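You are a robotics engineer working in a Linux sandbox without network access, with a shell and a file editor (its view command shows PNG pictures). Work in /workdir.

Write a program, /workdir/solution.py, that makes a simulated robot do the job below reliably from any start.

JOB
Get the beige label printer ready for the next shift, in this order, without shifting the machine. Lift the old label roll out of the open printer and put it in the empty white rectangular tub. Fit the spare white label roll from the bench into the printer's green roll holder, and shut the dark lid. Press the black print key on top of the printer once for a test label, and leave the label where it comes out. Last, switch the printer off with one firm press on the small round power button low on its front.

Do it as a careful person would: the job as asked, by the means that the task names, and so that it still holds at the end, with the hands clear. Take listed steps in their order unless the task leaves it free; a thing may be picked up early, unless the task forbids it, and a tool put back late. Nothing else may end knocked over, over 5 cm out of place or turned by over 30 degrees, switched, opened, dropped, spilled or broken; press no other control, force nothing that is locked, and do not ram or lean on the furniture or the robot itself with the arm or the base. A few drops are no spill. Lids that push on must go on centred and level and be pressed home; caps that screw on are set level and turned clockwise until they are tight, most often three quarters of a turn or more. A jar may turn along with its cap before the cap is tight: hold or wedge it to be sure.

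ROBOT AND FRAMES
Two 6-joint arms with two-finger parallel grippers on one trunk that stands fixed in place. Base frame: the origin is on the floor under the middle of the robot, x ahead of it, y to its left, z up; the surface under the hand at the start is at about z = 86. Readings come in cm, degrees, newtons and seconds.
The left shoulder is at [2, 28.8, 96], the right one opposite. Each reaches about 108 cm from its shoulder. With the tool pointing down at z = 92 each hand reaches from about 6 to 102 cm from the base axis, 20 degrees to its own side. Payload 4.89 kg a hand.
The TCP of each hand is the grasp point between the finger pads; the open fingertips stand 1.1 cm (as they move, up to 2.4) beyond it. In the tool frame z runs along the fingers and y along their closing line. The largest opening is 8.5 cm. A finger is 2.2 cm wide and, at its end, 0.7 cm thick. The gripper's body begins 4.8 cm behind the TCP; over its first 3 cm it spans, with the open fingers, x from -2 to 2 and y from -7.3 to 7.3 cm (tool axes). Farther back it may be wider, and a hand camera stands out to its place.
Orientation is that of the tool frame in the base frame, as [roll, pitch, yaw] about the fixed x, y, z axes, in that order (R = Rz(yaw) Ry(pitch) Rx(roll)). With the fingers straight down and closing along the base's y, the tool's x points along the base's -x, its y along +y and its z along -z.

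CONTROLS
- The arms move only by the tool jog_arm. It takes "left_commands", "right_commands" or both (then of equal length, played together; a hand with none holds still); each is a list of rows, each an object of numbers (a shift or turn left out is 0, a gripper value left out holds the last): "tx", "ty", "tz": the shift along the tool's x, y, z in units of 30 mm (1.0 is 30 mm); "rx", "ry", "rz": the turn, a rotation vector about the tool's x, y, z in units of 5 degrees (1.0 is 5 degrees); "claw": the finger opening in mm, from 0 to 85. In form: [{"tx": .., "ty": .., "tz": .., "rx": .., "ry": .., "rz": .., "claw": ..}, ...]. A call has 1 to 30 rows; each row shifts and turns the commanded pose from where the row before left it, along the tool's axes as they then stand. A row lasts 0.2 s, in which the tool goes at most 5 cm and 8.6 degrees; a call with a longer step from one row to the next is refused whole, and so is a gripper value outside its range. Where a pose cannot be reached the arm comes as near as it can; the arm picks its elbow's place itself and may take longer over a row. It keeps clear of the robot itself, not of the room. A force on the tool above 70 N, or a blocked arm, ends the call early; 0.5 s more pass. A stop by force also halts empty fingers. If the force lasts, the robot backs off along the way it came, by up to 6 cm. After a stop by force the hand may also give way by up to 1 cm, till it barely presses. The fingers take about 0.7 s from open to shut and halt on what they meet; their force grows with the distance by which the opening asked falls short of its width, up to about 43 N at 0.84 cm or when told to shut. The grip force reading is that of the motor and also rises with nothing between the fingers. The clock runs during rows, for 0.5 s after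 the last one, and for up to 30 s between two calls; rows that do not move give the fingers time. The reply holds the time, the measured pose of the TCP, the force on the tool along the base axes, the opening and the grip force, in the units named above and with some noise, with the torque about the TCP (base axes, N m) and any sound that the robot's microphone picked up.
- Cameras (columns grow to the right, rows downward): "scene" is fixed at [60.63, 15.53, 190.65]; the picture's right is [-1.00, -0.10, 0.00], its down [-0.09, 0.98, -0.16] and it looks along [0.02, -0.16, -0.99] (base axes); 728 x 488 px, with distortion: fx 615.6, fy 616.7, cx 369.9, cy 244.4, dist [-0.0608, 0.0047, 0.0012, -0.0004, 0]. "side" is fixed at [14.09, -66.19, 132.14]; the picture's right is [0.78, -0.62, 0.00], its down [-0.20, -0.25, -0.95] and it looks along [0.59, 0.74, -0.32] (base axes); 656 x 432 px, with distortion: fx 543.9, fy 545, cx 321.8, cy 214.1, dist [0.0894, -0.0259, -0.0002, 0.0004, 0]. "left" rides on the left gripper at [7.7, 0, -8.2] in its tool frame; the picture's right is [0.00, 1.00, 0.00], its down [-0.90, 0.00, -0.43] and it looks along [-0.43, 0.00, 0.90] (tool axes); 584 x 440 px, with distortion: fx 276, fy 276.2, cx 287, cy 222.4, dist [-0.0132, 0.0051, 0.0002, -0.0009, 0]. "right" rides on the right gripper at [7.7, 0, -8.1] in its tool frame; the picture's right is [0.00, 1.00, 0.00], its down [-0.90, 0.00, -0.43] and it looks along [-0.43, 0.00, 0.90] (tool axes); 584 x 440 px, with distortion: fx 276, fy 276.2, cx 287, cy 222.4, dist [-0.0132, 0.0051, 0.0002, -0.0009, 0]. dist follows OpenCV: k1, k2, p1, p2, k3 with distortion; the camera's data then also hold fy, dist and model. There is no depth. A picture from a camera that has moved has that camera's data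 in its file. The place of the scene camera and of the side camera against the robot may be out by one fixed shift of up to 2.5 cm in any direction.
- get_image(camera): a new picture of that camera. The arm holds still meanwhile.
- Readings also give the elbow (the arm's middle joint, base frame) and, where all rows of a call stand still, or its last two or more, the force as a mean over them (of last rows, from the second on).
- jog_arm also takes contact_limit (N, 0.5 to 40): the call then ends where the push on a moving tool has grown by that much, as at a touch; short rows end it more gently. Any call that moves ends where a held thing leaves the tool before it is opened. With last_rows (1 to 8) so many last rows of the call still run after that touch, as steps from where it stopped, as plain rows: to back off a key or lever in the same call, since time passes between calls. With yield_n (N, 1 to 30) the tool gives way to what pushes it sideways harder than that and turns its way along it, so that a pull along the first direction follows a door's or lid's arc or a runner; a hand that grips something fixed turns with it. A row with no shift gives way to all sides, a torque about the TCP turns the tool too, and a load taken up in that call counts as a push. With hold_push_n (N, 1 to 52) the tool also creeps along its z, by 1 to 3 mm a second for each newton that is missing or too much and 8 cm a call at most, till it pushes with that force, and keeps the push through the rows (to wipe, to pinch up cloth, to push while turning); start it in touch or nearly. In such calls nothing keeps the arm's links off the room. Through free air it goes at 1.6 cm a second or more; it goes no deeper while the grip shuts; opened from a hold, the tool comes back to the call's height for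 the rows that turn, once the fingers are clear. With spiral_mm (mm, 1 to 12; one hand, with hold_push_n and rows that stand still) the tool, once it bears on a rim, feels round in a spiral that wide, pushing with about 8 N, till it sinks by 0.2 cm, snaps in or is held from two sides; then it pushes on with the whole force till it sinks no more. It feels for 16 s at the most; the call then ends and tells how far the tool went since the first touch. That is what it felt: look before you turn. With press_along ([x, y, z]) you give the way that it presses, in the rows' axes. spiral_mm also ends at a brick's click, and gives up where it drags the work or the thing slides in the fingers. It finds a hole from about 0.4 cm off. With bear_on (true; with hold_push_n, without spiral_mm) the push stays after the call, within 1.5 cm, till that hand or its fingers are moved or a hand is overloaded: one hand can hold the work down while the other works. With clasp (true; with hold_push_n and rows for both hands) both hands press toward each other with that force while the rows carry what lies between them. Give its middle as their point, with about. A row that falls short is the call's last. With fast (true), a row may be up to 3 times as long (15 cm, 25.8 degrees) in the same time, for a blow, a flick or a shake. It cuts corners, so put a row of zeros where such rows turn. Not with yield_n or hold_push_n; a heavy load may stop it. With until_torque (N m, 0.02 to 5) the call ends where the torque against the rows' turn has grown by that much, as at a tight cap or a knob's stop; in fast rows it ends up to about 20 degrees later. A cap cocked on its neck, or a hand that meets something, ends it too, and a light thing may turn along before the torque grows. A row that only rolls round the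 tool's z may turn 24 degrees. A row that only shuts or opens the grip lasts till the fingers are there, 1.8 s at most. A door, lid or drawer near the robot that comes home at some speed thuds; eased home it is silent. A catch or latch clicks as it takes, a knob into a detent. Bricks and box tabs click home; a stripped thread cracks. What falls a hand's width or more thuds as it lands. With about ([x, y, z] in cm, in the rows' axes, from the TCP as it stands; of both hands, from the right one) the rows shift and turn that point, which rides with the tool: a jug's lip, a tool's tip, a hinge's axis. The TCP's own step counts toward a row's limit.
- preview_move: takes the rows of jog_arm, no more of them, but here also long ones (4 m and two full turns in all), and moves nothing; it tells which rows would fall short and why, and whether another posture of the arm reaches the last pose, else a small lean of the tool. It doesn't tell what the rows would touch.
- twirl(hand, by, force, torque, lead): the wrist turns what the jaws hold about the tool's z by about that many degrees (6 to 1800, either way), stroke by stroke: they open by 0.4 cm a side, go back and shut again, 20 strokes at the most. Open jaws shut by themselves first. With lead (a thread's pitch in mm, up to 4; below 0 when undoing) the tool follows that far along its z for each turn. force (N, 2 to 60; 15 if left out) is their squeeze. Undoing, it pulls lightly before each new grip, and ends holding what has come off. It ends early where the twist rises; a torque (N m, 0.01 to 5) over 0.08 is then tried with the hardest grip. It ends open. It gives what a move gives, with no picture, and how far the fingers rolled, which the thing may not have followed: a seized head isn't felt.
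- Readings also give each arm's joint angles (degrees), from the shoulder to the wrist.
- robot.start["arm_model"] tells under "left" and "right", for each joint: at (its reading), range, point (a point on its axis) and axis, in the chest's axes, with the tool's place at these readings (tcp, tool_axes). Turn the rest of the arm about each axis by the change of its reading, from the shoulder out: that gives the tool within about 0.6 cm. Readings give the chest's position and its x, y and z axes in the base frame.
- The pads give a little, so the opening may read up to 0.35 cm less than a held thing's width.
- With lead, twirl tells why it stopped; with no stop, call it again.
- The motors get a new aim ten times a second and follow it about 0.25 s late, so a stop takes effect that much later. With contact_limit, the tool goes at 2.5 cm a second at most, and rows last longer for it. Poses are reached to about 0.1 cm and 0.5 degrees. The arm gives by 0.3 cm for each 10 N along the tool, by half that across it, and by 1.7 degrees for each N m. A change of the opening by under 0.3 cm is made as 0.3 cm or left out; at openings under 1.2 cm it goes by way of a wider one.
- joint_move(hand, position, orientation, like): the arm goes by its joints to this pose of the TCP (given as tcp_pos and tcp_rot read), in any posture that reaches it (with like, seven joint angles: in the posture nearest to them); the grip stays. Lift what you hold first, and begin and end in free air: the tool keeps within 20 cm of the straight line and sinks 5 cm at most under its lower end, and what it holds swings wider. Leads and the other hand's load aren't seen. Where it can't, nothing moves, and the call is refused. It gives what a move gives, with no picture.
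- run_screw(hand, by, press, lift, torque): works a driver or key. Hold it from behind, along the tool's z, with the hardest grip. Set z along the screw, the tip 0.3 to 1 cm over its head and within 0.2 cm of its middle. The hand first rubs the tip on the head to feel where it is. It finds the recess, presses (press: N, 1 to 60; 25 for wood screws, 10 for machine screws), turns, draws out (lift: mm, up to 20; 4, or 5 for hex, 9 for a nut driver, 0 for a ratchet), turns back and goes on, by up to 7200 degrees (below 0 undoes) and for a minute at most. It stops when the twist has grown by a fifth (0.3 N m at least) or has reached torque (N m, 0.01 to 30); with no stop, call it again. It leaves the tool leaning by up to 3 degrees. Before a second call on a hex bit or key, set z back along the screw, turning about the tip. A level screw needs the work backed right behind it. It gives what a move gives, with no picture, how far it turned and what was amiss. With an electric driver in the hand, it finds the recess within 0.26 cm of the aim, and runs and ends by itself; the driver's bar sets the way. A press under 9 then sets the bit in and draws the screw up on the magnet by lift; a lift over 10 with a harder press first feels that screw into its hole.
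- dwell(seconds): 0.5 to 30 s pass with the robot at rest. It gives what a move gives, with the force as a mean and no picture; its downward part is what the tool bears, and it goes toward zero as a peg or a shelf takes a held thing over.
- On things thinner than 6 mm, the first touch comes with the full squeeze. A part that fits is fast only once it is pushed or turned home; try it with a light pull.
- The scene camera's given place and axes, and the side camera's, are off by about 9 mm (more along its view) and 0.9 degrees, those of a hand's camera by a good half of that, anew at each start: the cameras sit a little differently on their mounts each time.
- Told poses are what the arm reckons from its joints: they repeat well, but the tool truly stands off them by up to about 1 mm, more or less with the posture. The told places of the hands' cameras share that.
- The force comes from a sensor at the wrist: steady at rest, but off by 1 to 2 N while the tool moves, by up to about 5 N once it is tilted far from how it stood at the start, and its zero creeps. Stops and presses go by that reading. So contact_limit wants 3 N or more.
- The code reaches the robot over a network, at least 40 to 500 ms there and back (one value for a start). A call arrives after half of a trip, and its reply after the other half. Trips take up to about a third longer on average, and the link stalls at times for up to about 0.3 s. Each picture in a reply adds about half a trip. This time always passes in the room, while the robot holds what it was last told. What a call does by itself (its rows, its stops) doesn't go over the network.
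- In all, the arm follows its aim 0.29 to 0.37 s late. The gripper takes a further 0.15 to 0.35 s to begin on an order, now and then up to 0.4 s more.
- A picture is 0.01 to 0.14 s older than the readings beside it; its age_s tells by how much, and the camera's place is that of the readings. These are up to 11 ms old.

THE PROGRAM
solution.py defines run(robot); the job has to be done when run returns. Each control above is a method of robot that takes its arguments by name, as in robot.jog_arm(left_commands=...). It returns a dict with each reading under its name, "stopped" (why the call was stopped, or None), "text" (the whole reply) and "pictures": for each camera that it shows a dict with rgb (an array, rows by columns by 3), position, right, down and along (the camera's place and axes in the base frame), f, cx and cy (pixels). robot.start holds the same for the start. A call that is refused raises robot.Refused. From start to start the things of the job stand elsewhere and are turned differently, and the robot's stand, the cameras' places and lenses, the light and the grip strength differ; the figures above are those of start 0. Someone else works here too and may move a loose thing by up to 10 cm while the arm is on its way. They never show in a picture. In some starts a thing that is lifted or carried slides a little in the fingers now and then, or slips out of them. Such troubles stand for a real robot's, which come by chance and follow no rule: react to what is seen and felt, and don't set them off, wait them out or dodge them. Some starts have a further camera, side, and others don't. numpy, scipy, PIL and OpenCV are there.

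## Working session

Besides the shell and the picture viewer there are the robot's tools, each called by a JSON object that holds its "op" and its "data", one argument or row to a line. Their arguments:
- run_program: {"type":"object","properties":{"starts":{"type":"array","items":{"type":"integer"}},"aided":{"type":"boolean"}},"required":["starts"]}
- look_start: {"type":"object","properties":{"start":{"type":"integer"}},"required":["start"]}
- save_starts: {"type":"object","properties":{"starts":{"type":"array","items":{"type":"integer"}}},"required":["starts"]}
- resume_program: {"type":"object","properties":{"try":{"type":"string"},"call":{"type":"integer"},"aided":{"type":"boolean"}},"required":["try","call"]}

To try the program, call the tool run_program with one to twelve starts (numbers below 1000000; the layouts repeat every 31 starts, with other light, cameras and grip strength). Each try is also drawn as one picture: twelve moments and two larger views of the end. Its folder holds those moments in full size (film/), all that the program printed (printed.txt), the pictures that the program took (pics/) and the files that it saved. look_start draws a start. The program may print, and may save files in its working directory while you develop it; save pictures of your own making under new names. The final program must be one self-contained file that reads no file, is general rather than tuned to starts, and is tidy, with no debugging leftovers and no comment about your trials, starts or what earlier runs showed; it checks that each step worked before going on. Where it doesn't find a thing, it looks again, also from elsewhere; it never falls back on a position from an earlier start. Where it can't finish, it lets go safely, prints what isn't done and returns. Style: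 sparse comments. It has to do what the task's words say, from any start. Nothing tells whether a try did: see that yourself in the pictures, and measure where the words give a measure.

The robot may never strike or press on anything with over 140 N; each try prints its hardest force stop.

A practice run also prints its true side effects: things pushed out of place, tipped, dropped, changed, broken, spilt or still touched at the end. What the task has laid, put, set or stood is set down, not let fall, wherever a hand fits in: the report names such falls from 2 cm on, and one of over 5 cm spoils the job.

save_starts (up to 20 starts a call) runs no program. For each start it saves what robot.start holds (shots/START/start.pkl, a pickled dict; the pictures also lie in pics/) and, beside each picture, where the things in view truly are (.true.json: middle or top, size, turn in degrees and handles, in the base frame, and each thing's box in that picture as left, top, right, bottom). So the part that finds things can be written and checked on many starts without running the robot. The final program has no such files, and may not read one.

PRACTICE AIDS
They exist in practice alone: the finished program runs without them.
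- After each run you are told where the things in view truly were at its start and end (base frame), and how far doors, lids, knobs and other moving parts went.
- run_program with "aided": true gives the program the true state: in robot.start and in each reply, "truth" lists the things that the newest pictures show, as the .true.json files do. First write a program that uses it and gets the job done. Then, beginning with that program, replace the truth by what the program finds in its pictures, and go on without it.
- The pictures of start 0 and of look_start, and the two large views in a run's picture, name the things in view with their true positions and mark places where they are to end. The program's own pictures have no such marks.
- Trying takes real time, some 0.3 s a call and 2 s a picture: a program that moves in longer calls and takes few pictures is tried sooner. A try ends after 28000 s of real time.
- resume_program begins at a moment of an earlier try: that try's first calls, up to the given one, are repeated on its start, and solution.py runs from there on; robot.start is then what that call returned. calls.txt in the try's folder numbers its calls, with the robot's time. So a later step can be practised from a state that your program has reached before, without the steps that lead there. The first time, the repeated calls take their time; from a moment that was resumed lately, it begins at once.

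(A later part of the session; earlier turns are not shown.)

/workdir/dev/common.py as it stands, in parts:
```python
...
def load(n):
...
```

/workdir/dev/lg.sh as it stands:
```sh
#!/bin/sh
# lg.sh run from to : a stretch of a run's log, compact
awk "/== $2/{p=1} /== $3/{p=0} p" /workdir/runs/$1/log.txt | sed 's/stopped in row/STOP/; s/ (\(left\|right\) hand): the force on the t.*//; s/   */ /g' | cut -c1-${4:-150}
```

{"op": "run_program", "data": {
  "starts": [39,42,46,44,41],
  "aided": true
}}

```text
start 39: the program ran to its end; ended at 318 s after 253 calls; force stops 12, the hardest at 118 N; side effects: none; picture: runs/019_start39/film.png
truly, at the start (base frame, cm): label roll middle [79.7, 10.0, 90.4], turned -90.0 degrees; sorting tub top [57.6, -30.3, 86.2], turned -48.0 degrees; label roll middle [62.3, 26.0, 89.5], turned -90.0 degrees; printer lid middle [86.7, 10.0, 102.6], turned to 78.0 degrees (shut 0.0, open 105.0); print key middle [70.5, 6.0, 94.7], slid to -0.0 (shut 0.0, open 0.2); printer power key middle [68.5, 6.0, 88.5], slid to -0.0 (shut 0.0, open 0.2); label printer middle [77.2, 10.0, 90.7], turned -90.0 degrees; jar lid middle [77.0, 27.0, 93.1], turned -90.0 degrees; small parts jar middle [77.0, 27.0, 89.7], turned -90.0 degrees
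truly, at the end (base frame, cm): label roll middle [57.6, -30.1, 89.9], turned 132.0 degrees; sorting tub top [57.6, -30.3, 86.2], turned -48.0 degrees; label roll middle [73.1, 15.9, 98.3], turned -90.0 degrees; label roll bay top [80.0, 10.0, 86.8], turned -90.0 degrees; printer lid middle [86.7, 10.0, 102.6], turned to 77.9 degrees (shut 0.0, open 105.0); print key middle [70.5, 6.0, 94.7], slid to -0.0 (shut 0.0, open 0.2); printer power key middle [68.5, 6.0, 88.5], slid to -0.0 (shut 0.0, open 0.2); label printer middle [77.2, 10.0, 90.7], turned -90.0 degrees; sorting tub middle [57.6, -30.3, 88.0], turned -48.0 degrees; sponge middle [40.0, -52.0, 87.6]; bag of air fittings middle [72.0, -50.0, 87.5], turned -75.0 degrees; bagged spoon middle [68.5, -59.9, 86.7], turned -70.0 degrees
truly, parts that move: printer lid turns from 0 (shut) to 105 (open) degrees: 78 at the start, 77.9 to 78 on the way, 77.9 at the end; print key slides from 0 (shut) to 2 (open) mm: -0 at the start, -0 to -0 on the way, -0 at the end; printer power key slides from 0 (shut) to 2 (open) mm: -0 at the start, -0 to -0 on the way, -0 at the end; power strip switch turns from -12 (shut) to 12 (open) degrees: 12 at the start, 12 to 12 on the way, 12 at the end; top left drawer slides from 0 (shut) to 420 (open) mm: 0 at the start, 0 to 0 on the way, 0 at the end; spray bottle trigger turns from 0 (shut) to 20 (open) degrees: -0 at the start, -0 to -0 on the way, -0 at the end
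Trouble: the roll slipped out of the fingers.
Trouble: the roll slipped out of the fingers.
Trouble: the left hand did not get there (stopped in row 8 (right hand): the force on the tool passed its limit at 82 N (the readings are from after the stop) (hand on the other arm); the commanded pose is now the measured one).
Trouble: the left hand did not get there (stopped in row 8 (left hand): the force on the tool passed its limit at 107 N (the readings are from after the stop) (hand on the other arm); the commanded pose is now the measured one).
Trouble: the left hand did not get there (out of reach).
Trouble: the left hand did not get there (stopped in row 8 (right hand): the force on the tool passed its limit at 75 N (the readings are from after the stop); the commanded pose is now the measured one).
Trouble: the left hand did not get there (stopped in row 3 (left hand): the force on the tool passed its limit at 101 N (the readings are from after the stop) (hand on the other arm); the commanded pose is now the measured one).
Trouble: the left hand did not get there (stopped in row 3 (left hand): the force on the tool passed its limit at 80 N (the readings are from after the stop) (hand on the other arm); the commanded pose is now the measured one).
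Trouble: the left hand did not get there (stopped in row 4 (left hand): the force on the tool passed its limit at 104 N (the readings are from after the stop) (hand on the other arm); the commanded pose is now the measured one).
Trouble: the left hand did not get there (stopped in row 2 (left hand): the force on the tool passed its limit at 96 N (the readings are from after the stop) (hand on the other arm); the commanded pose is now the measured one).
Trouble: the left hand did not get there (stopped in row 4 (left hand): the force on the tool passed its limit at 112 N (the readings are from after the stop) (hand on the other arm); the commanded pose is now the measured one).
Not done: fit the spare roll; shut the lid; print a test label; switch the printer off

start 42: the program ran to its end; ended at 156 s after 118 calls; force stops 0; side effects: none; picture: runs/019_start42/film.png
truly, at the start (base frame, cm): label roll middle [79.7, 15.0, 90.4], turned -90.0 degrees; sorting tub top [66.5, -8.9, 86.2], turned 100.0 degrees; label roll middle [62.3, 31.0, 89.5], turned -90.0 degrees; printer lid middle [86.7, 15.0, 102.6], turned to 78.0 degrees (shut 0.0, open 105.0); print key middle [70.5, 11.0, 94.7], slid to -0.0 (shut 0.0, open 0.2); printer power key middle [68.5, 11.0, 88.5], slid to -0.0 (shut 0.0, open 0.2); label printer middle [77.2, 15.0, 90.7], turned -90.0 degrees
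truly, at the end (base frame, cm): label roll middle [55.4, 15.2, 89.6], turned 90.0 degrees; sorting tub top [66.5, -8.9, 86.2], turned 100.0 degrees; label roll middle [62.3, 31.0, 89.5], turned -90.0 degrees; label roll bay top [80.0, 15.0, 86.8], turned -90.0 degrees; printer lid middle [86.7, 15.0, 102.6], turned to 78.0 degrees (shut 0.0, open 105.0); print key middle [70.5, 11.0, 94.7], slid to -0.0 (shut 0.0, open 0.2); printer power key middle [68.5, 11.0, 88.5], slid to -0.0 (shut 0.0, open 0.2); label printer middle [77.2, 15.0, 90.7], turned -90.0 degrees; sponge middle [40.0, -47.0, 87.6]; bagged spoon middle [68.5, -54.9, 86.7], turned -70.0 degrees; bag of air fittings middle [72.0, -45.0, 87.5], turned -75.0 degrees; jar lid middle [77.0, 32.0, 93.1], turned -90.0 degrees
truly, parts that move: printer lid turns from 0 (shut) to 105 (open) degrees: 78 at the start, 78 to 78 on the way, 78 at the end; print key slides from 0 (shut) to 2 (open) mm: -0 at the start, -0 to -0 on the way, -0 at the end; printer power key slides from 0 (shut) to 2 (open) mm: -0 at the start, -0 to -0 on the way, -0 at the end; power strip switch turns from -12 (shut) to 12 (open) degrees: 12 at the start, 12 to 12 on the way, 12 at the end; spray bottle trigger turns from 0 (shut) to 20 (open) degrees: -0 at the start, -0 to -0 on the way, -0 at the end
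Trouble: the roll slipped out of the fingers.
Trouble: there is no room to set the roll down.
Trouble: there is no room to set the roll down.
Trouble: there is no room to set the roll down.
Trouble: there is no room to set the roll down.
Trouble: there is no room to set the roll down.
Trouble: there is no room to set the roll down.
Trouble: there is no room to set the roll down.
Trouble: there is no room to set the roll down.
Trouble: there is no room to set the roll down.
Not done: put the old roll in the tub; fit the spare roll; shut the lid; print a test label; switch the printer off

start 46: the program ran to its end; ended at 209 s after 126 calls; force stops 0; side effects: none; picture: runs/019_start46/film.png
truly, at the start (base frame, cm): label roll middle [84.7, 15.0, 90.4], turned -90.0 degrees; sorting tub top [70.5, -13.2, 86.2], turned 142.0 degrees; label roll middle [67.3, 31.0, 89.5], turned -90.0 degrees; printer lid middle [91.7, 15.0, 102.6], turned to 78.0 degrees (shut 0.0, open 105.0); print key middle [75.5, 11.0, 94.7], slid to -0.0 (shut 0.0, open 0.2); printer power key middle [73.5, 11.0, 88.5], slid to -0.0 (shut 0.0, open 0.2); label printer middle [82.2, 15.0, 90.7], turned -90.0 degrees
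truly, at the end (base frame, cm): label roll middle [61.1, 19.7, 89.6], turned 90.0 degrees; sorting tub top [71.6, -13.0, 86.2], turned 142.0 degrees; label roll middle [67.3, 31.0, 89.5], turned -90.0 degrees; label roll bay top [85.0, 15.0, 86.8], turned -90.0 degrees; printer lid middle [91.7, 15.0, 102.6], turned to 78.0 degrees (shut 0.0, open 105.0); print key middle [75.5, 11.0, 94.7], slid to -0.0 (shut 0.0, open 0.2); printer power key middle [73.5, 11.0, 88.5], slid to -0.0 (shut 0.0, open 0.2); label printer middle [82.2, 15.0, 90.7], turned -90.0 degrees; sponge middle [45.0, -47.0, 87.6]
truly, parts that move: printer lid turns from 0 (shut) to 105 (open) degrees: 78 at the start, 78 to 78 on the way, 78 at the end; print key slides from 0 (shut) to 2 (open) mm: -0 at the start, -0 to -0 on the way, -0 at the end; printer power key slides from 0 (shut) to 2 (open) mm: -0 at the start, -0 to -0 on the way, -0 at the end; spray bottle trigger turns from 0 (shut) to 20 (open) degrees: -0 at the start, -0 to -0 on the way, -0 at the end; power strip switch turns from -12 (shut) to 12 (open) degrees: 12 at the start, 12 to 12 on the way, 12 at the end
Trouble: the roll slipped out of the fingers.
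Trouble: there is no room to set the roll down.
Trouble: there is no room to set the roll down.
Trouble: there is no room to set the roll down.
Trouble: there is no room to set the roll down.
Trouble: there is no room to set the roll down.
Trouble: there is no room to set the roll down.
Trouble: there is no room to set the roll down.
Trouble: there is no room to set the roll down.
Trouble: there is no room to set the roll down.
Not done: put the old roll in the tub; fit the spare roll; shut the lid; print a test label; switch the printer off

start 44: the program ran to its end; ended at 153 s after 125 calls; force stops 0; side effects: none; picture: runs/019_start44/film.png
truly, at the start (base frame, cm): label roll middle [84.7, 15.0, 90.4], turned -90.0 degrees; sorting tub top [77.8, -19.1, 86.2], turned -53.0 degrees; label roll middle [67.3, 31.0, 89.5], turned -90.0 degrees; printer lid middle [91.7, 15.0, 102.6], turned to 78.0 degrees (shut 0.0, open 105.0); print key middle [75.5, 11.0, 94.7], slid to -0.0 (shut 0.0, open 0.2); printer power key middle [73.5, 11.0, 88.5], slid to -0.0 (shut 0.0, open 0.2); label printer middle [82.2, 15.0, 90.7], turned -90.0 degrees
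truly, at the end (base frame, cm): label roll middle [60.4, 15.4, 89.6], turned 91.0 degrees; sorting tub top [77.8, -19.1, 86.2], turned -53.0 degrees; label roll middle [67.3, 31.0, 89.5], turned -90.0 degrees; label roll bay top [85.0, 15.0, 86.8], turned -90.0 degrees; printer lid middle [91.7, 15.0, 102.6], turned to 78.0 degrees (shut 0.0, open 105.0); print key middle [75.5, 11.0, 94.7], slid to -0.0 (shut 0.0, open 0.2); printer power key middle [73.5, 11.0, 88.5], slid to -0.0 (shut 0.0, open 0.2); label printer middle [82.2, 15.0, 90.7], turned -90.0 degrees; sponge middle [45.0, -47.0, 87.6]
truly, parts that move: printer lid turns from 0 (shut) to 105 (open) degrees: 78 at the start, 78 to 78 on the way, 78 at the end; print key slides from 0 (shut) to 2 (open) mm: -0 at the start, -0 to -0 on the way, -0 at the end; printer power key slides from 0 (shut) to 2 (open) mm: -0 at the start, -0 to -0 on the way, -0 at the end; spray bottle trigger turns from 0 (shut) to 20 (open) degrees: -0 at the start, -0 to -0 on the way, -0 at the end; power strip switch turns from -12 (shut) to 12 (open) degrees: 12 at the start, 12 to 12 on the way, 12 at the end
Trouble: the roll slipped out of the fingers.
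Trouble: there is no room to set the roll down.
Trouble: there is no room to set the roll down.
Trouble: there is no room to set the roll down.
Trouble: there is no room to set the roll down.
Trouble: there is no room to set the roll down.
Trouble: there is no room to set the roll down.
Trouble: there is no room to set the roll down.
Trouble: there is no room to set the roll down.
Trouble: there is no room to set the roll down.
Not done: put the old roll in the tub; fit the spare roll; shut the lid; print a test label; switch the printer off

start 41: the program ran to its end; ended at 388 s after 242 calls; force stops 0; side effects: none; picture: runs/019_start41/film.png
truly, at the start (base frame, cm): label roll middle [84.7, 10.0, 90.4], turned -90.0 degrees; sorting tub top [69.4, -15.0, 86.2], turned -42.0 degrees; label roll middle [67.3, 26.0, 89.5], turned -90.0 degrees; printer lid middle [91.7, 10.0, 102.6], turned to 78.0 degrees (shut 0.0, open 105.0); print key middle [75.5, 6.0, 94.7], slid to -0.0 (shut 0.0, open 0.2); printer power key middle [73.5, 6.0, 88.5], slid to -0.0 (shut 0.0, open 0.2); label printer middle [82.2, 10.0, 90.7], turned -90.0 degrees
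truly, at the end (base frame, cm): label roll middle [69.7, -14.9, 90.0], turned 138.0 degrees; sorting tub top [69.4, -15.0, 86.2], turned -42.0 degrees; label roll middle [84.8, 9.8, 90.3], turned -92.0 degrees; printer lid middle [85.1, 10.0, 95.6], turned to -0.0 degrees (shut 0.0, open 105.0); print key middle [75.5, 6.0, 94.7], slid to -0.0 (shut 0.0, open 0.2); printer power key middle [73.5, 6.0, 88.5], slid to -0.0 (shut 0.0, open 0.2); label printer middle [82.2, 10.0, 90.7], turned -90.0 degrees; sponge middle [45.0, -52.0, 87.6]
truly, parts that move: printer lid turns from 0 (shut) to 105 (open) degrees: 78 at the start, -0 to 78 on the way, -0 at the end; print key slides from 0 (shut) to 2 (open) mm: -0 at the start, -0 to -0 on the way, -0 at the end; printer power key slides from 0 (shut) to 2 (open) mm: -0 at the start, -0 to -0 on the way, -0 at the end; spray bottle trigger turns from 0 (shut) to 20 (open) degrees: -0 at the start, -0 to -0 on the way, -0 at the end; power strip switch turns from -12 (shut) to 12 (open) degrees: 12 at the start, 12 to 12 on the way, 12 at the end; top left drawer slides from 0 (shut) to 420 (open) mm: 0 at the start, 0 to 0 on the way, 0 at the end; second left drawer slides from 0 (shut) to 420 (open) mm: 0 at the start, 0 to 0 on the way, 0 at the end
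Trouble: the roll slipped out of the fingers.
Trouble: the fingers had no room round the roll.
Trouble: the right hand did not get there (out of reach).
Trouble: the right hand did not get there (out of reach).
Trouble: the right hand did not get there (out of reach).
Trouble: the roll slipped out of the fingers.
The printer is ready and switched off.
```

```bash
cd /workdir && python3 dev/dg.py '019_*'
```

```text
start39 
 drop@[-0.2 -7.2 18.7] [0.9 0.1 6.5]y0l-50 G7.2 ok
 drop@[-3.2 2.6 18.7] !the left hand did not !the left hand did not !the left hand did not !the left hand did not !the left hand did not !the left hand did not !the left hand did not !the left hand did not !the left hand did not 
start41 
 drop@[-0.7 -9. 18.6] [-0.7 0.4 6.5]y-0l-44 N [0.6 0.4 6.5]y0l-44 G7.2 ok
 drop@[-0.4 -0.1 15.3] [0.1 0.1 4.5]y-2l0 G6.2 ok
start42 
 drop@[-2.3 -12.5 18.9] [0.6 -12.8 3.3]y90l90 G7.2 ok ASIDE
start44 
 drop@[-1.3 -12.8 18.8] [1.7 -15.1 3.2]y45l90 G7.2 ok ASIDE
start46 
 drop@[-2.4 -12.4 18.8] [1. -13.6 3.2]y90l90 G7.2 ok ASIDE
```

```bash
cd /workdir && dev/lg.sh 019_start39 remove_old XXX 190 | awk '/choose/{c++} c>=2' | grep -v "find_\|^ #.* 1 \[\]" | head -36; ls runs/019_start39/film; tail -3 runs/019_start39/calls.txt | cut -c1-300
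```

```text
 choose: [80.31 9.24 93.75] z[ 0.23 0.13 -0.96] y[0.91 0.32 0.26] [0.69 0.25 1.38] 7.2
 #79 t112.9 right 14 [6] -> [80.28, 9.26, 93.77] F[-0.5, 0.9, 1.0] w8.03 
 #82 t118.2 right 7 [9] -> [79.51, 9.0, 96.71] F[0.1, 0.7, -1.2] w7.1 
 v24 #85 right [ 61.63 -30.26 105.47] | roll [61.1, -30.2, 104.0] 0.0
 choose: [ 56.76 -28.96 90.14] z[ 0.55 -0.61 -0.57] y[-0.75 -0.67 0. ] [0.69 0.25 1.38] 7.2
 #88 t135.4 right 19 [6] -> [56.73, -29.04, 90.88] F[-1.7, 0.6, -0.7] w7.1 
 #89 t137.8 right 19 [4] -> [56.71, -28.97, 90.3] F[-1.6, 0.5, 1.7] w7.1 STOP 9
 v25 #95 right [ 59.51 -25.3 104.67] | roll [57.6, -30.1, 89.9] 132.0
 v26 #98 right [ 59.37 -35.21 104.73] | 
 v27 #101 right [ 58.63 -30.31 105.47] | 
== fit_spare_roll t 158.4 call 103
 v28 #106 left [ 75.84 9.94 106.29] | 
 v29 #110 left [ 64.06 31.05 104.78] | 
 v30 #113 left [ 64.2 21.09 104.7 ] | 
 choose: [62.01 26.07 93.08] z[ 0.17 0. -0.98] y[-0. 1. 0.] [0.28 0. 3.47] 6.2
 v31 #118 left [61.96 26.11 99.06] | 
 fit_roll: [62.23 26.04 89.61 0. -1. 0. ] s0.63
 #119 t180.0 left 13 [6] -> [61.96, 26.09, 93.11] F[-0.7, -0.6, 0.6] w7.64 
 #122 t185.6 left 7 [9] -> [62.02, 26.1, 96.05] F[-0.4, -0.5, -1.6] w6.2 
 choose: [79.4 10. 93.88] z[ 0.17 -0. -0.98] y[0. 1. 0.] [0.28 0. 3.47] 6.2
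 DROP at [76.49, 12.61, 104.69] 
 !! the roll slipped out of the fingers
== fit_spare_roll t 194.2 call 127
 v32 #130 left [ 75.93 10.05 106.32] | roll [73.1, 15.9, 98.3] -90.0
 v33 #136 left [ 75.33 11.37 106.3 ] | 
 v34 #139 left [ 75.34 11.26 106.27] | 
 v35 #142 left [ 51.24 28.03 106.29] | 
 v36 #145 left [ 51.1 5. 106.31] | 
 v37 #148 left [ 51.1 -18.01 106.23] | 
 #159 t223.1 left 9 [] -> [41.51, -34.57, 108.63] F[-20.0, -5.3, -5.4] w7.68 STOP 8
 !! the left hand did not get there (STOP 8
== fit_spare_roll t 225.4 call 161
 v38 #165 left [ 75.87 9.99 106.24] | 
 v39 #171 left [ 75.39 11.36 106.29] | 
 v40 #174 left [ 75.28 11.25 106.3 ] | 
 v41 #178 left [ 51.15 28.01 106.33] | 
00_0s.png
01_20s.png
02_48s.png
03_65s.png
04_85s.png
05_104s.png
06_135s.png
07_162s.png
08_193s.png
09_224s.png
10_274s.png
11_318s.png
251 315.8 s jog_arm
252 317.0 s jog_arm
253 318.2 s jog_arm
```

View /workdir/runs/019_start39/film.png

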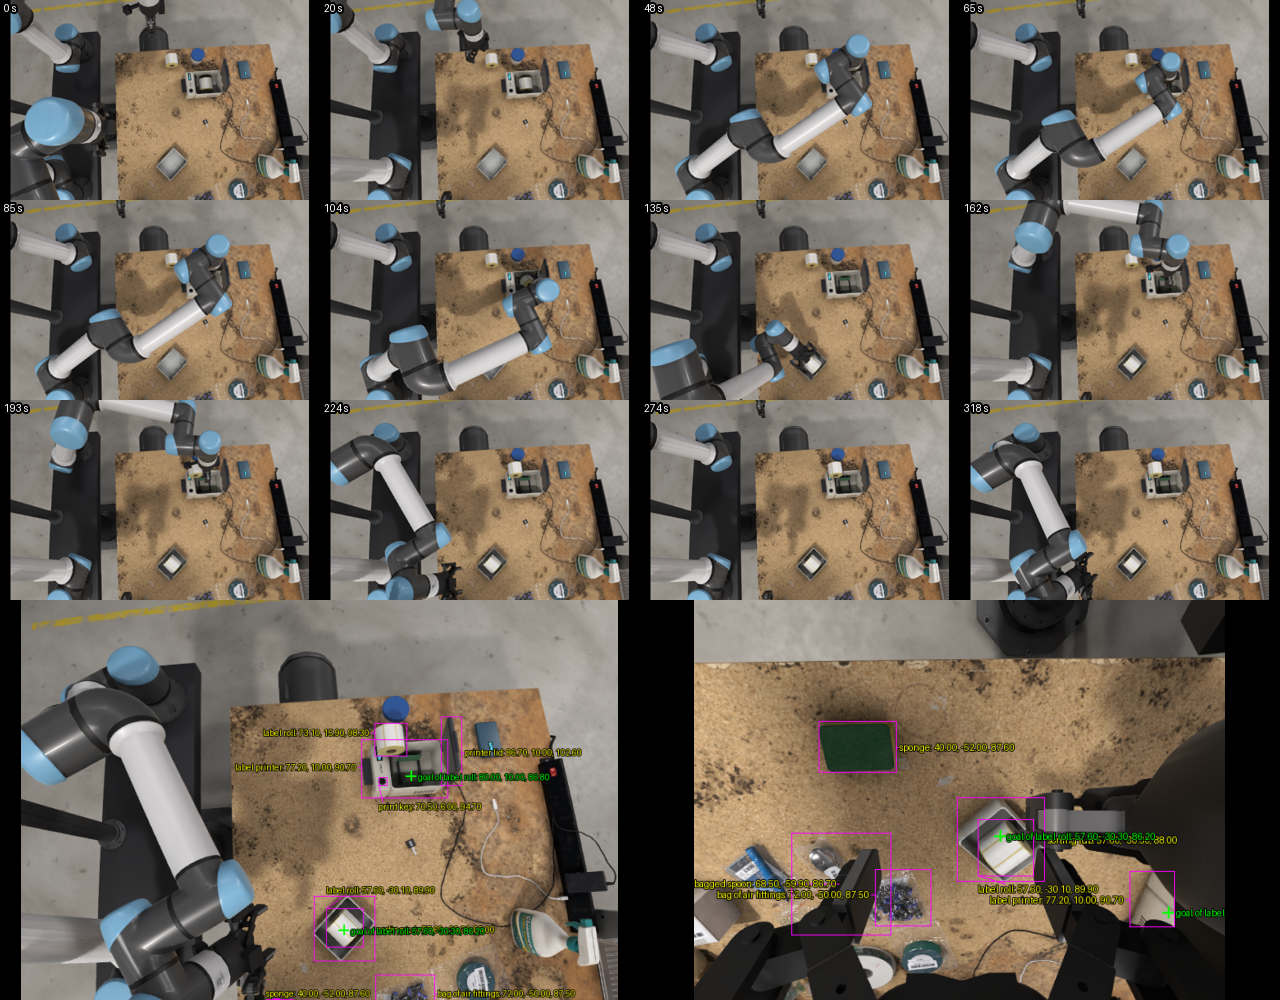

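```bash
cd /workdir && dev/lg.sh 019_start41 nudge fit_spare 170 | grep -v "find_[tp]\|^ #.* 1 \[\]" | head -40; python3 - <<'E'
import pickle,numpy as np
P=np.array([[pickle.load(open(f'shots/{n}/start.pkl','rb'))[h+'_tcp_pos'] for h in ('left','right')] for n in range(40)])
print(P.min(0),P.max(0))
m=pickle.load(open('shots/0/start.pkl','rb'))['arm_model']['right']; print(m['range'],m['at'])
E
```

```text
== nudge t 107.3 call 87
 #92 t131.3 right 15 [3] -> [78.64, 9.14, 97.45] F[-0.7, -1.7, 0.1] w0.0 
 #93 t134.4 right 12 [5] -> [80.52, 9.05, 97.51] F[-0.7, -1.6, 0.1] w0.0 STOP 12
 !! the fingers had no room round the roll
== remove_old_roll t 135.8 call 94
 v24 #97 right [ 70.5 -14.98 105.41] | roll [85.3, 10.3, 92.5] -90.0
 v25 #102 right [ 78.27 10.09 106.47] | 
 v26 #109 right [ 76.74 14.78 104.71] | 
 v27 #112 right [ 85.83 5.36 104.65] | 
 find_rolls: [85.3 10.36 92.55 0. -0.71 0.7 ] s0.44 | [79.57 12.92 93.45 -0.93 0.07 -0.37] s0.15
 choose: [85.21 9.5 93.78] z[ 0.22 0.03 -0.98] y[0.95 0.22 0.22] [ 0.85 -0. 1.25] 7.2
 #118 t167.2 right 14 [6] -> [85.22, 9.47, 93.8] F[-0.3, -1.3, -0.4] w8.08 
 #121 t172.6 right 7 [9] -> [84.64, 9.38, 96.7] F[-0.3, -1.1, -2.4] w7.13 
 !! the right hand did not get there (out of reach)
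== remove_old_roll t 174.4 call 123
 !! the right hand did not get there (out of reach)
== remove_old_roll t 175.8 call 125
 !! the right hand did not get there (out of reach)
== remove_old_roll t 177.0 call 127
 v28 #130 right [ 73.45 -15.08 105.38] | roll [72.7, -15.1, 104.0] 0.0
 choose: [ 68.36 -13.95 90.15] z[ 0.52 -0.47 -0.71] y[-0.67 -0.74 0. ] [ 0.85 -0. 1.25] 7.2
 #133 t192.0 right 18 [6] -> [68.42, -13.98, 90.89] F[-1.0, -4.4, 0.6] w7.13 
 #134 t194.6 right 19 [4] -> [68.4, -13.98, 90.31] F[-0.6, -3.9, 2.9] w7.13 STOP 10
 v29 #140 right [ 71.29 -9.92 104.66] | roll [69.7, -14.9, 90.0] 138.0
 v30 #143 right [ 71.3 -19.94 104.7 ] | 
 find_rolls: [ 69.77 -14.87 90.07 -0.74 0.68 -0.01] s0.47 | [84.61 10.45 90.12 -0.24 0.92 0.3 ] s0.03
 v31 #146 right [ 70.44 -14.89 105.35] | 
[[ 31.55  13.9  121.26]
 [ 35.75 -16.31 121.24]] [[ 52.31  33.72 134.15]
 [ 46.03  -3.81 131.38]]
[[-170.0, 170.0], [-95.0, 112.0], [0.0, 0.0], [2.0, 164.0], [-66.0, 273.0], [-170.0, 170.0], [-175.0, 175.0]] [27.78, -7.4, 0.0, 83.06, 75.67, 89.99, 27.78]
```

```bash
cd /workdir && wc -l src/*.py && cat src/a_head.py && cat dev/build.sh
```

```text
  109 src/a_head.py
  409 src/b_vision.py
  137 src/c_arms.py
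  465 src/d_job.py
   29 src/z_collect.py
   93 src/z_debug.py
    5 src/z_drop.py
 1247 total
"""Change a label printer's roll, shut its lid, print a test label and switch it off.

Lengths are in cm, angles in degrees, forces in N. The printer's frame lies on the bench
under the middle of the roll holder, with x toward the back of the machine and z up.
"""
import itertools
from collections import namedtuple
from contextlib import suppress

import cv2
import numpy as np
from numpy.linalg import norm
from scipy.ndimage import map_coordinates
from scipy.optimize import least_squares, minimize
from scipy.spatial.transform import Rotation

NOMINAL_BENCH_Z = 86.0
TRAVEL_HEIGHT, OVER_LID, HOVER = 18.7, 28.5, 6.0
HINT_SCORE, PRINTER_SCORE, TUB_SCORE, ROLL_SCORE = 0.02, 0.22, 0.3, 0.31
SEARCH_RADIUS = 20.0

ROLL_RADIUS, CORE_RADIUS, ROLL_WIDTH, LABEL_WIDTH = 3.6, 1.27, 6.2, 5.8
OPENINGS = {ROLL_WIDTH: 7.6, 2 * ROLL_RADIUS: 8.0}
TUB = np.array([(-5.0, -6.5, 0.0), (5.0, 6.5, 4.0)])
TUB_HOLLOW = np.array([(-4.4, -5.9, 0.3), (4.4, 5.9, 8.0)])

BODY = np.array([(-11.3, -6.5, 0.0), (7.9, 6.5, 9.0)])
BAY = np.array([(-6.7, -6.1, 2.0), (7.4, 6.1, 15.0)])
SIDE_PLATE = np.array([(-3.1, 3.2, 0.0), (3.1, 3.8, 5.55)])
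PLATEN = np.array([(-6.7, -3.5, 7.5), (-5.7, 3.5, 8.45)])
HOLDER = np.array([0.0, 0.0, 4.4])
PRINT_KEY = np.array([-9.2, -4.0, 8.85])
POWER_KEY = np.array([-11.25, -4.0, 2.5])
DISPLAY = np.array([-9.2, 3.9, 8.6])
SHELF = np.array([-12.3, 0.0, 5.3])
HINGE = np.array([8.0, 0.0, 9.0])
LID_LENGTH, LID_THICKNESS, LID_OPEN = 15.2, 1.2, 78.0

CAMERA = np.array([7.7, 0.0, -8.2])
CAMERA_AXES = Rotation.from_euler("zy", [90, -25.5], degrees=True).as_matrix()
UP = np.array([0.0, 0.0, 1.0])

Found = namedtuple("Found", "pose score")
Load = namedtuple("Load", "centre axes width")


class Trouble(Exception):
    """A step did not work."""


class Slip(Trouble):
    """A roll has left the fingers."""


class OutOfReach(Trouble):
    """The other hand may do better."""


def turn(axes, degrees):
    return Rotation.from_euler(axes, degrees, degrees=True).as_matrix()


def wrap(angle, period):
    return (angle + period / 2) % period - period / 2


def unit(vectors):
    return vectors / (norm(vectors, axis=-1, keepdims=True) + 1e-9)


def apart(first, second):
    return norm(first[:2] - second[:2])


def place(pose, points):
    """Points of a thing at pose (x, y, z, yaw, ...) in the base frame."""
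    return np.asarray(points, float) @ turn("z", pose[3]).T + pose[:3]


def local(pose, points):
    return (points[..., :3] - pose[:3]) @ turn("z", pose[3])


def box_distance(points, low, high):
    """Distance from points to a box; negative inside it."""
    excess = np.maximum(low - points, points - high)
    return norm(np.maximum(excess, 0), axis=-1) + np.minimum(excess.max(-1), 0)


def rectangle(centre, half_x, half_y):
    corners = np.array([(-1, -1, 0), (1, -1, 0), (1, 1, 0), (-1, 1, 0)])
    return np.asarray(centre) + corners * (half_x, half_y, 0)


def circle(centre, radius, count=24):
    angles = np.linspace(0, 2 * np.pi, count, endpoint=False)
    return np.asarray(centre) + radius * np.c_[np.cos(angles), np.sin(angles), np.zeros(count)]


def box_corners(low, high):
    return np.array(list(itertools.product(*zip(low, high))))


def rims(roll, radius=ROLL_RADIUS):
    """Points round both ends of a roll, whose pose is its middle and its axis."""
    frame = Rotation.align_vectors([roll[3:]], [UP])[0].as_matrix()
    return roll[:3] + np.concatenate([circle(side * ROLL_WIDTH / 2 * UP, radius, 48) for side in (-1, 1)]) @ frame.T


#!/bin/sh
cd /workdir; cat src/a_head.py src/b_vision.py src/c_arms.py src/d_job.py > solution.py
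for f in "$@"; do cat src/$f.py >> solution.py; done
python3 -m py_compile solution.py && wc -l solution.py
```

```bash
cd /workdir && cat src/c_arms.py
```

```text
# ---------------------------------------------------------------- the arms
# A tool pose is a pair (position, axes); a path is a list of tool poses.

def tool(yaw=0.0, tilt=0.0, roll=0.0):
    """Axes of a tool whose fingers lean by `tilt` from straight down toward the heading `yaw`."""
    return turn("yz", [-tilt, yaw]) @ np.diag([-1.0, 1.0, -1.0]) @ turn("z", roll)


def fingertip(width):
    """How far the fingertips stand beyond the TCP at an opening."""
    return np.interp(width, (0, 3, 6.2, 7.6, 8.5), (2.4, 2.3, 1.85, 1.45, 1.1))


def touching(point, direction, axes):
    """The TCP at which shut fingers that move along `direction` first touch a point."""
    corners = rectangle((0, 0, fingertip(0)), 1.1, 0.7) @ axes.T
    lead = corners @ direction
    return point - corners[lead > lead.max() - 0.02].mean(0)


def viewpoint(point, axes, distance):
    """The TCP at which the hand's camera has a point above the fingers in its picture."""
    return point[:3] - axes @ (CAMERA + distance * np.array([-0.2, 0.0, 0.98]))


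def gripper_points(width):
    """Points that fill the fingers and outline the wrist, its connector and the camera, in the tool frame."""
    depth, u, v = np.meshgrid(np.arange(0, 10, 0.4), np.linspace(-1, 1, 7), np.linspace(0, 1, 5))
    half_x = np.interp(depth, (3.3, 4.7), (1.1, 2.0))
    thickness = np.interp(depth, (0, 3.3, 4.7, 8.4), (0.7, 1.4, 3.05, max(3.05, 6.4 - width / 2)))
    finger = np.stack([u * half_x, width / 2 + v * thickness, fingertip(width) - depth], -1).reshape(-1, 3)
    wrist = [circle((0, 0, -z), np.interp(z, (8, 14), (3.8, 5.0)), 32) for z in np.arange(8, 26, 0.8)]
    camera = [circle(CAMERA + (0, 0, z), 2.4) for z in (0, -1.2, -2.4)]
    connector = [rectangle((-5.5, 0, -z), 1.0, half_y) for z in np.arange(10, 15) for half_y in (0.7, 2.1)]
    return np.concatenate([finger, finger * (1, -1, 1), *wrist, *connector, *camera])


def between(start, path, step, spin_step):
    """The poses along a path, at most a step apart, from its start on."""
    poses = [start]
    for (first, axes), (last, last_axes) in zip([start, *path], path):
        spin = Rotation.from_matrix(axes.T @ last_axes).as_rotvec(degrees=True)
        count = int(np.ceil(max(norm(last - first) / step, norm(spin) / spin_step) - 1e-6))
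        poses += [(first + (last - first) * i / count,
                   axes @ Rotation.from_rotvec(spin * i / count, degrees=True).as_matrix()) for i in range(1, count + 1)]
    return poses


def rows_along(start, path, step, spin_step=8.0):
    poses, rows = between(start, path, step, spin_step), []
    for (first, axes), (last, last_axes) in zip(poses, poses[1:]):
        values = np.r_[(last - first) @ axes / 3, Rotation.from_matrix(axes.T @ last_axes).as_rotvec(degrees=True) / 5]
        rows.append(dict(zip(("tx", "ty", "tz", "rx", "ry", "rz"), values.tolist())))
    return rows


STILL = {"tx": 0.0}


class Hand:
    """One arm with its gripper and camera. `load` tells how a held roll lies in the tool frame."""

    def __init__(self, robot, name, readings):
        self.robot, self.name, self.readings = robot, name, readings
        self.shoulder = np.array(robot.start["arm_model"][name]["point"][0])
        self.fix = self.wood = self.load = None

    @property
    def pose(self):
        return np.array(self.readings[self.name + "_tcp_pos"]), turn("xyz", self.readings[self.name + "_tcp_rot"])

    @property
    def width(self):
        return self.readings[self.name + "_gripper_width"]

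    def awkwardness(self, position, axes):
        heading = np.degrees(np.arctan2(*(position[:2] - self.shoulder[:2])[::-1]))
        lean = np.degrees(np.arccos(np.clip(axes[:, 2] @ tool(heading, 10)[:, 2], -1, 1)))
        return lean + 0.15 * np.degrees(Rotation.from_matrix(axes.T @ tool(heading)).magnitude())

    def reaches(self, *path):
        rows = rows_along(self.pose, path, 60.0, 90.0) or [STILL]
        return "fall short" not in self.robot.preview_move(**{self.name + "_commands": rows})["text"]

    def play(self, rows, **options):
        for i in range(0, len(rows), 30):
            reply = self.robot.jog_arm(**{self.name + "_commands": rows[i:i + 30]}, **options)
            self.readings.update(reply)
            if self.load and (self.width < self.load.width - 0.7 or "left the tool" in str(reply["stopped"])):
                self.load = None
                raise Slip("the roll slipped out of the fingers")
            if reply["stopped"]:
                break
        return reply

    def move(self, *path, step=3.0, **options):
        """Follows a path through free air."""
        for _ in range(2):
            stopped = self.play(rows_along(self.pose, path, step) + [STILL], **options)["stopped"]
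            miss = norm(self.pose[0] - path[-1][0])
            if stopped or miss > 1.5:
                raise Trouble(f"the {self.name} hand did not get there ({stopped or 'out of reach'})")
            if miss < 0.15:
                return
            path = path[-1:]

    def shift(self, offset, **options):
        self.move((self.pose[0] + offset, self.pose[1]), **options)

    def feel(self, position, step, limit):
        """Moves toward a position and tells whether a touch ended the move."""
        rows = rows_along(self.pose, [(position, self.pose[1])], step)
        return bool(self.play(rows + [STILL], contact_limit=limit)["stopped"])

    def grip(self, width):
        self.load = None
        self.play([{"claw": 10.0 * width}])
        self.play([STILL])

    def picture(self):
        return self.robot.get_image(camera=self.name)["pictures"][self.name]

    def look(self, aim=None):
        """A view with the fingers and their load blanked out."""
        view = View(self.picture(), self.wood, self.fix, aim)
        position, axes = self.pose
        tip, gap = fingertip(self.width), self.width / 2
        finger = np.r_[rectangle((0, gap + 0.6, tip), 1.2, 0.45), rectangle((0, gap + 0.9, tip - 4), 1.2, 0.7)]
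        link = np.r_[rectangle((0, gap + 1.2, tip - 3.8), 1.5, 1.0), rectangle((0, 4.6, -6), 2.0, 3.2)]
        for part, side in itertools.product((finger, link, rectangle((0, 3, -6), 3, 5)), (-1, 1)):
            view.hide(position + part * (1, side, 1) @ axes.T)
        if self.load:
            roll = np.r_[position + axes @ self.load.centre, axes @ self.load.axes[:, 1]]
            view.hide(rims(roll, ROLL_RADIUS + 0.2))
        return view
```

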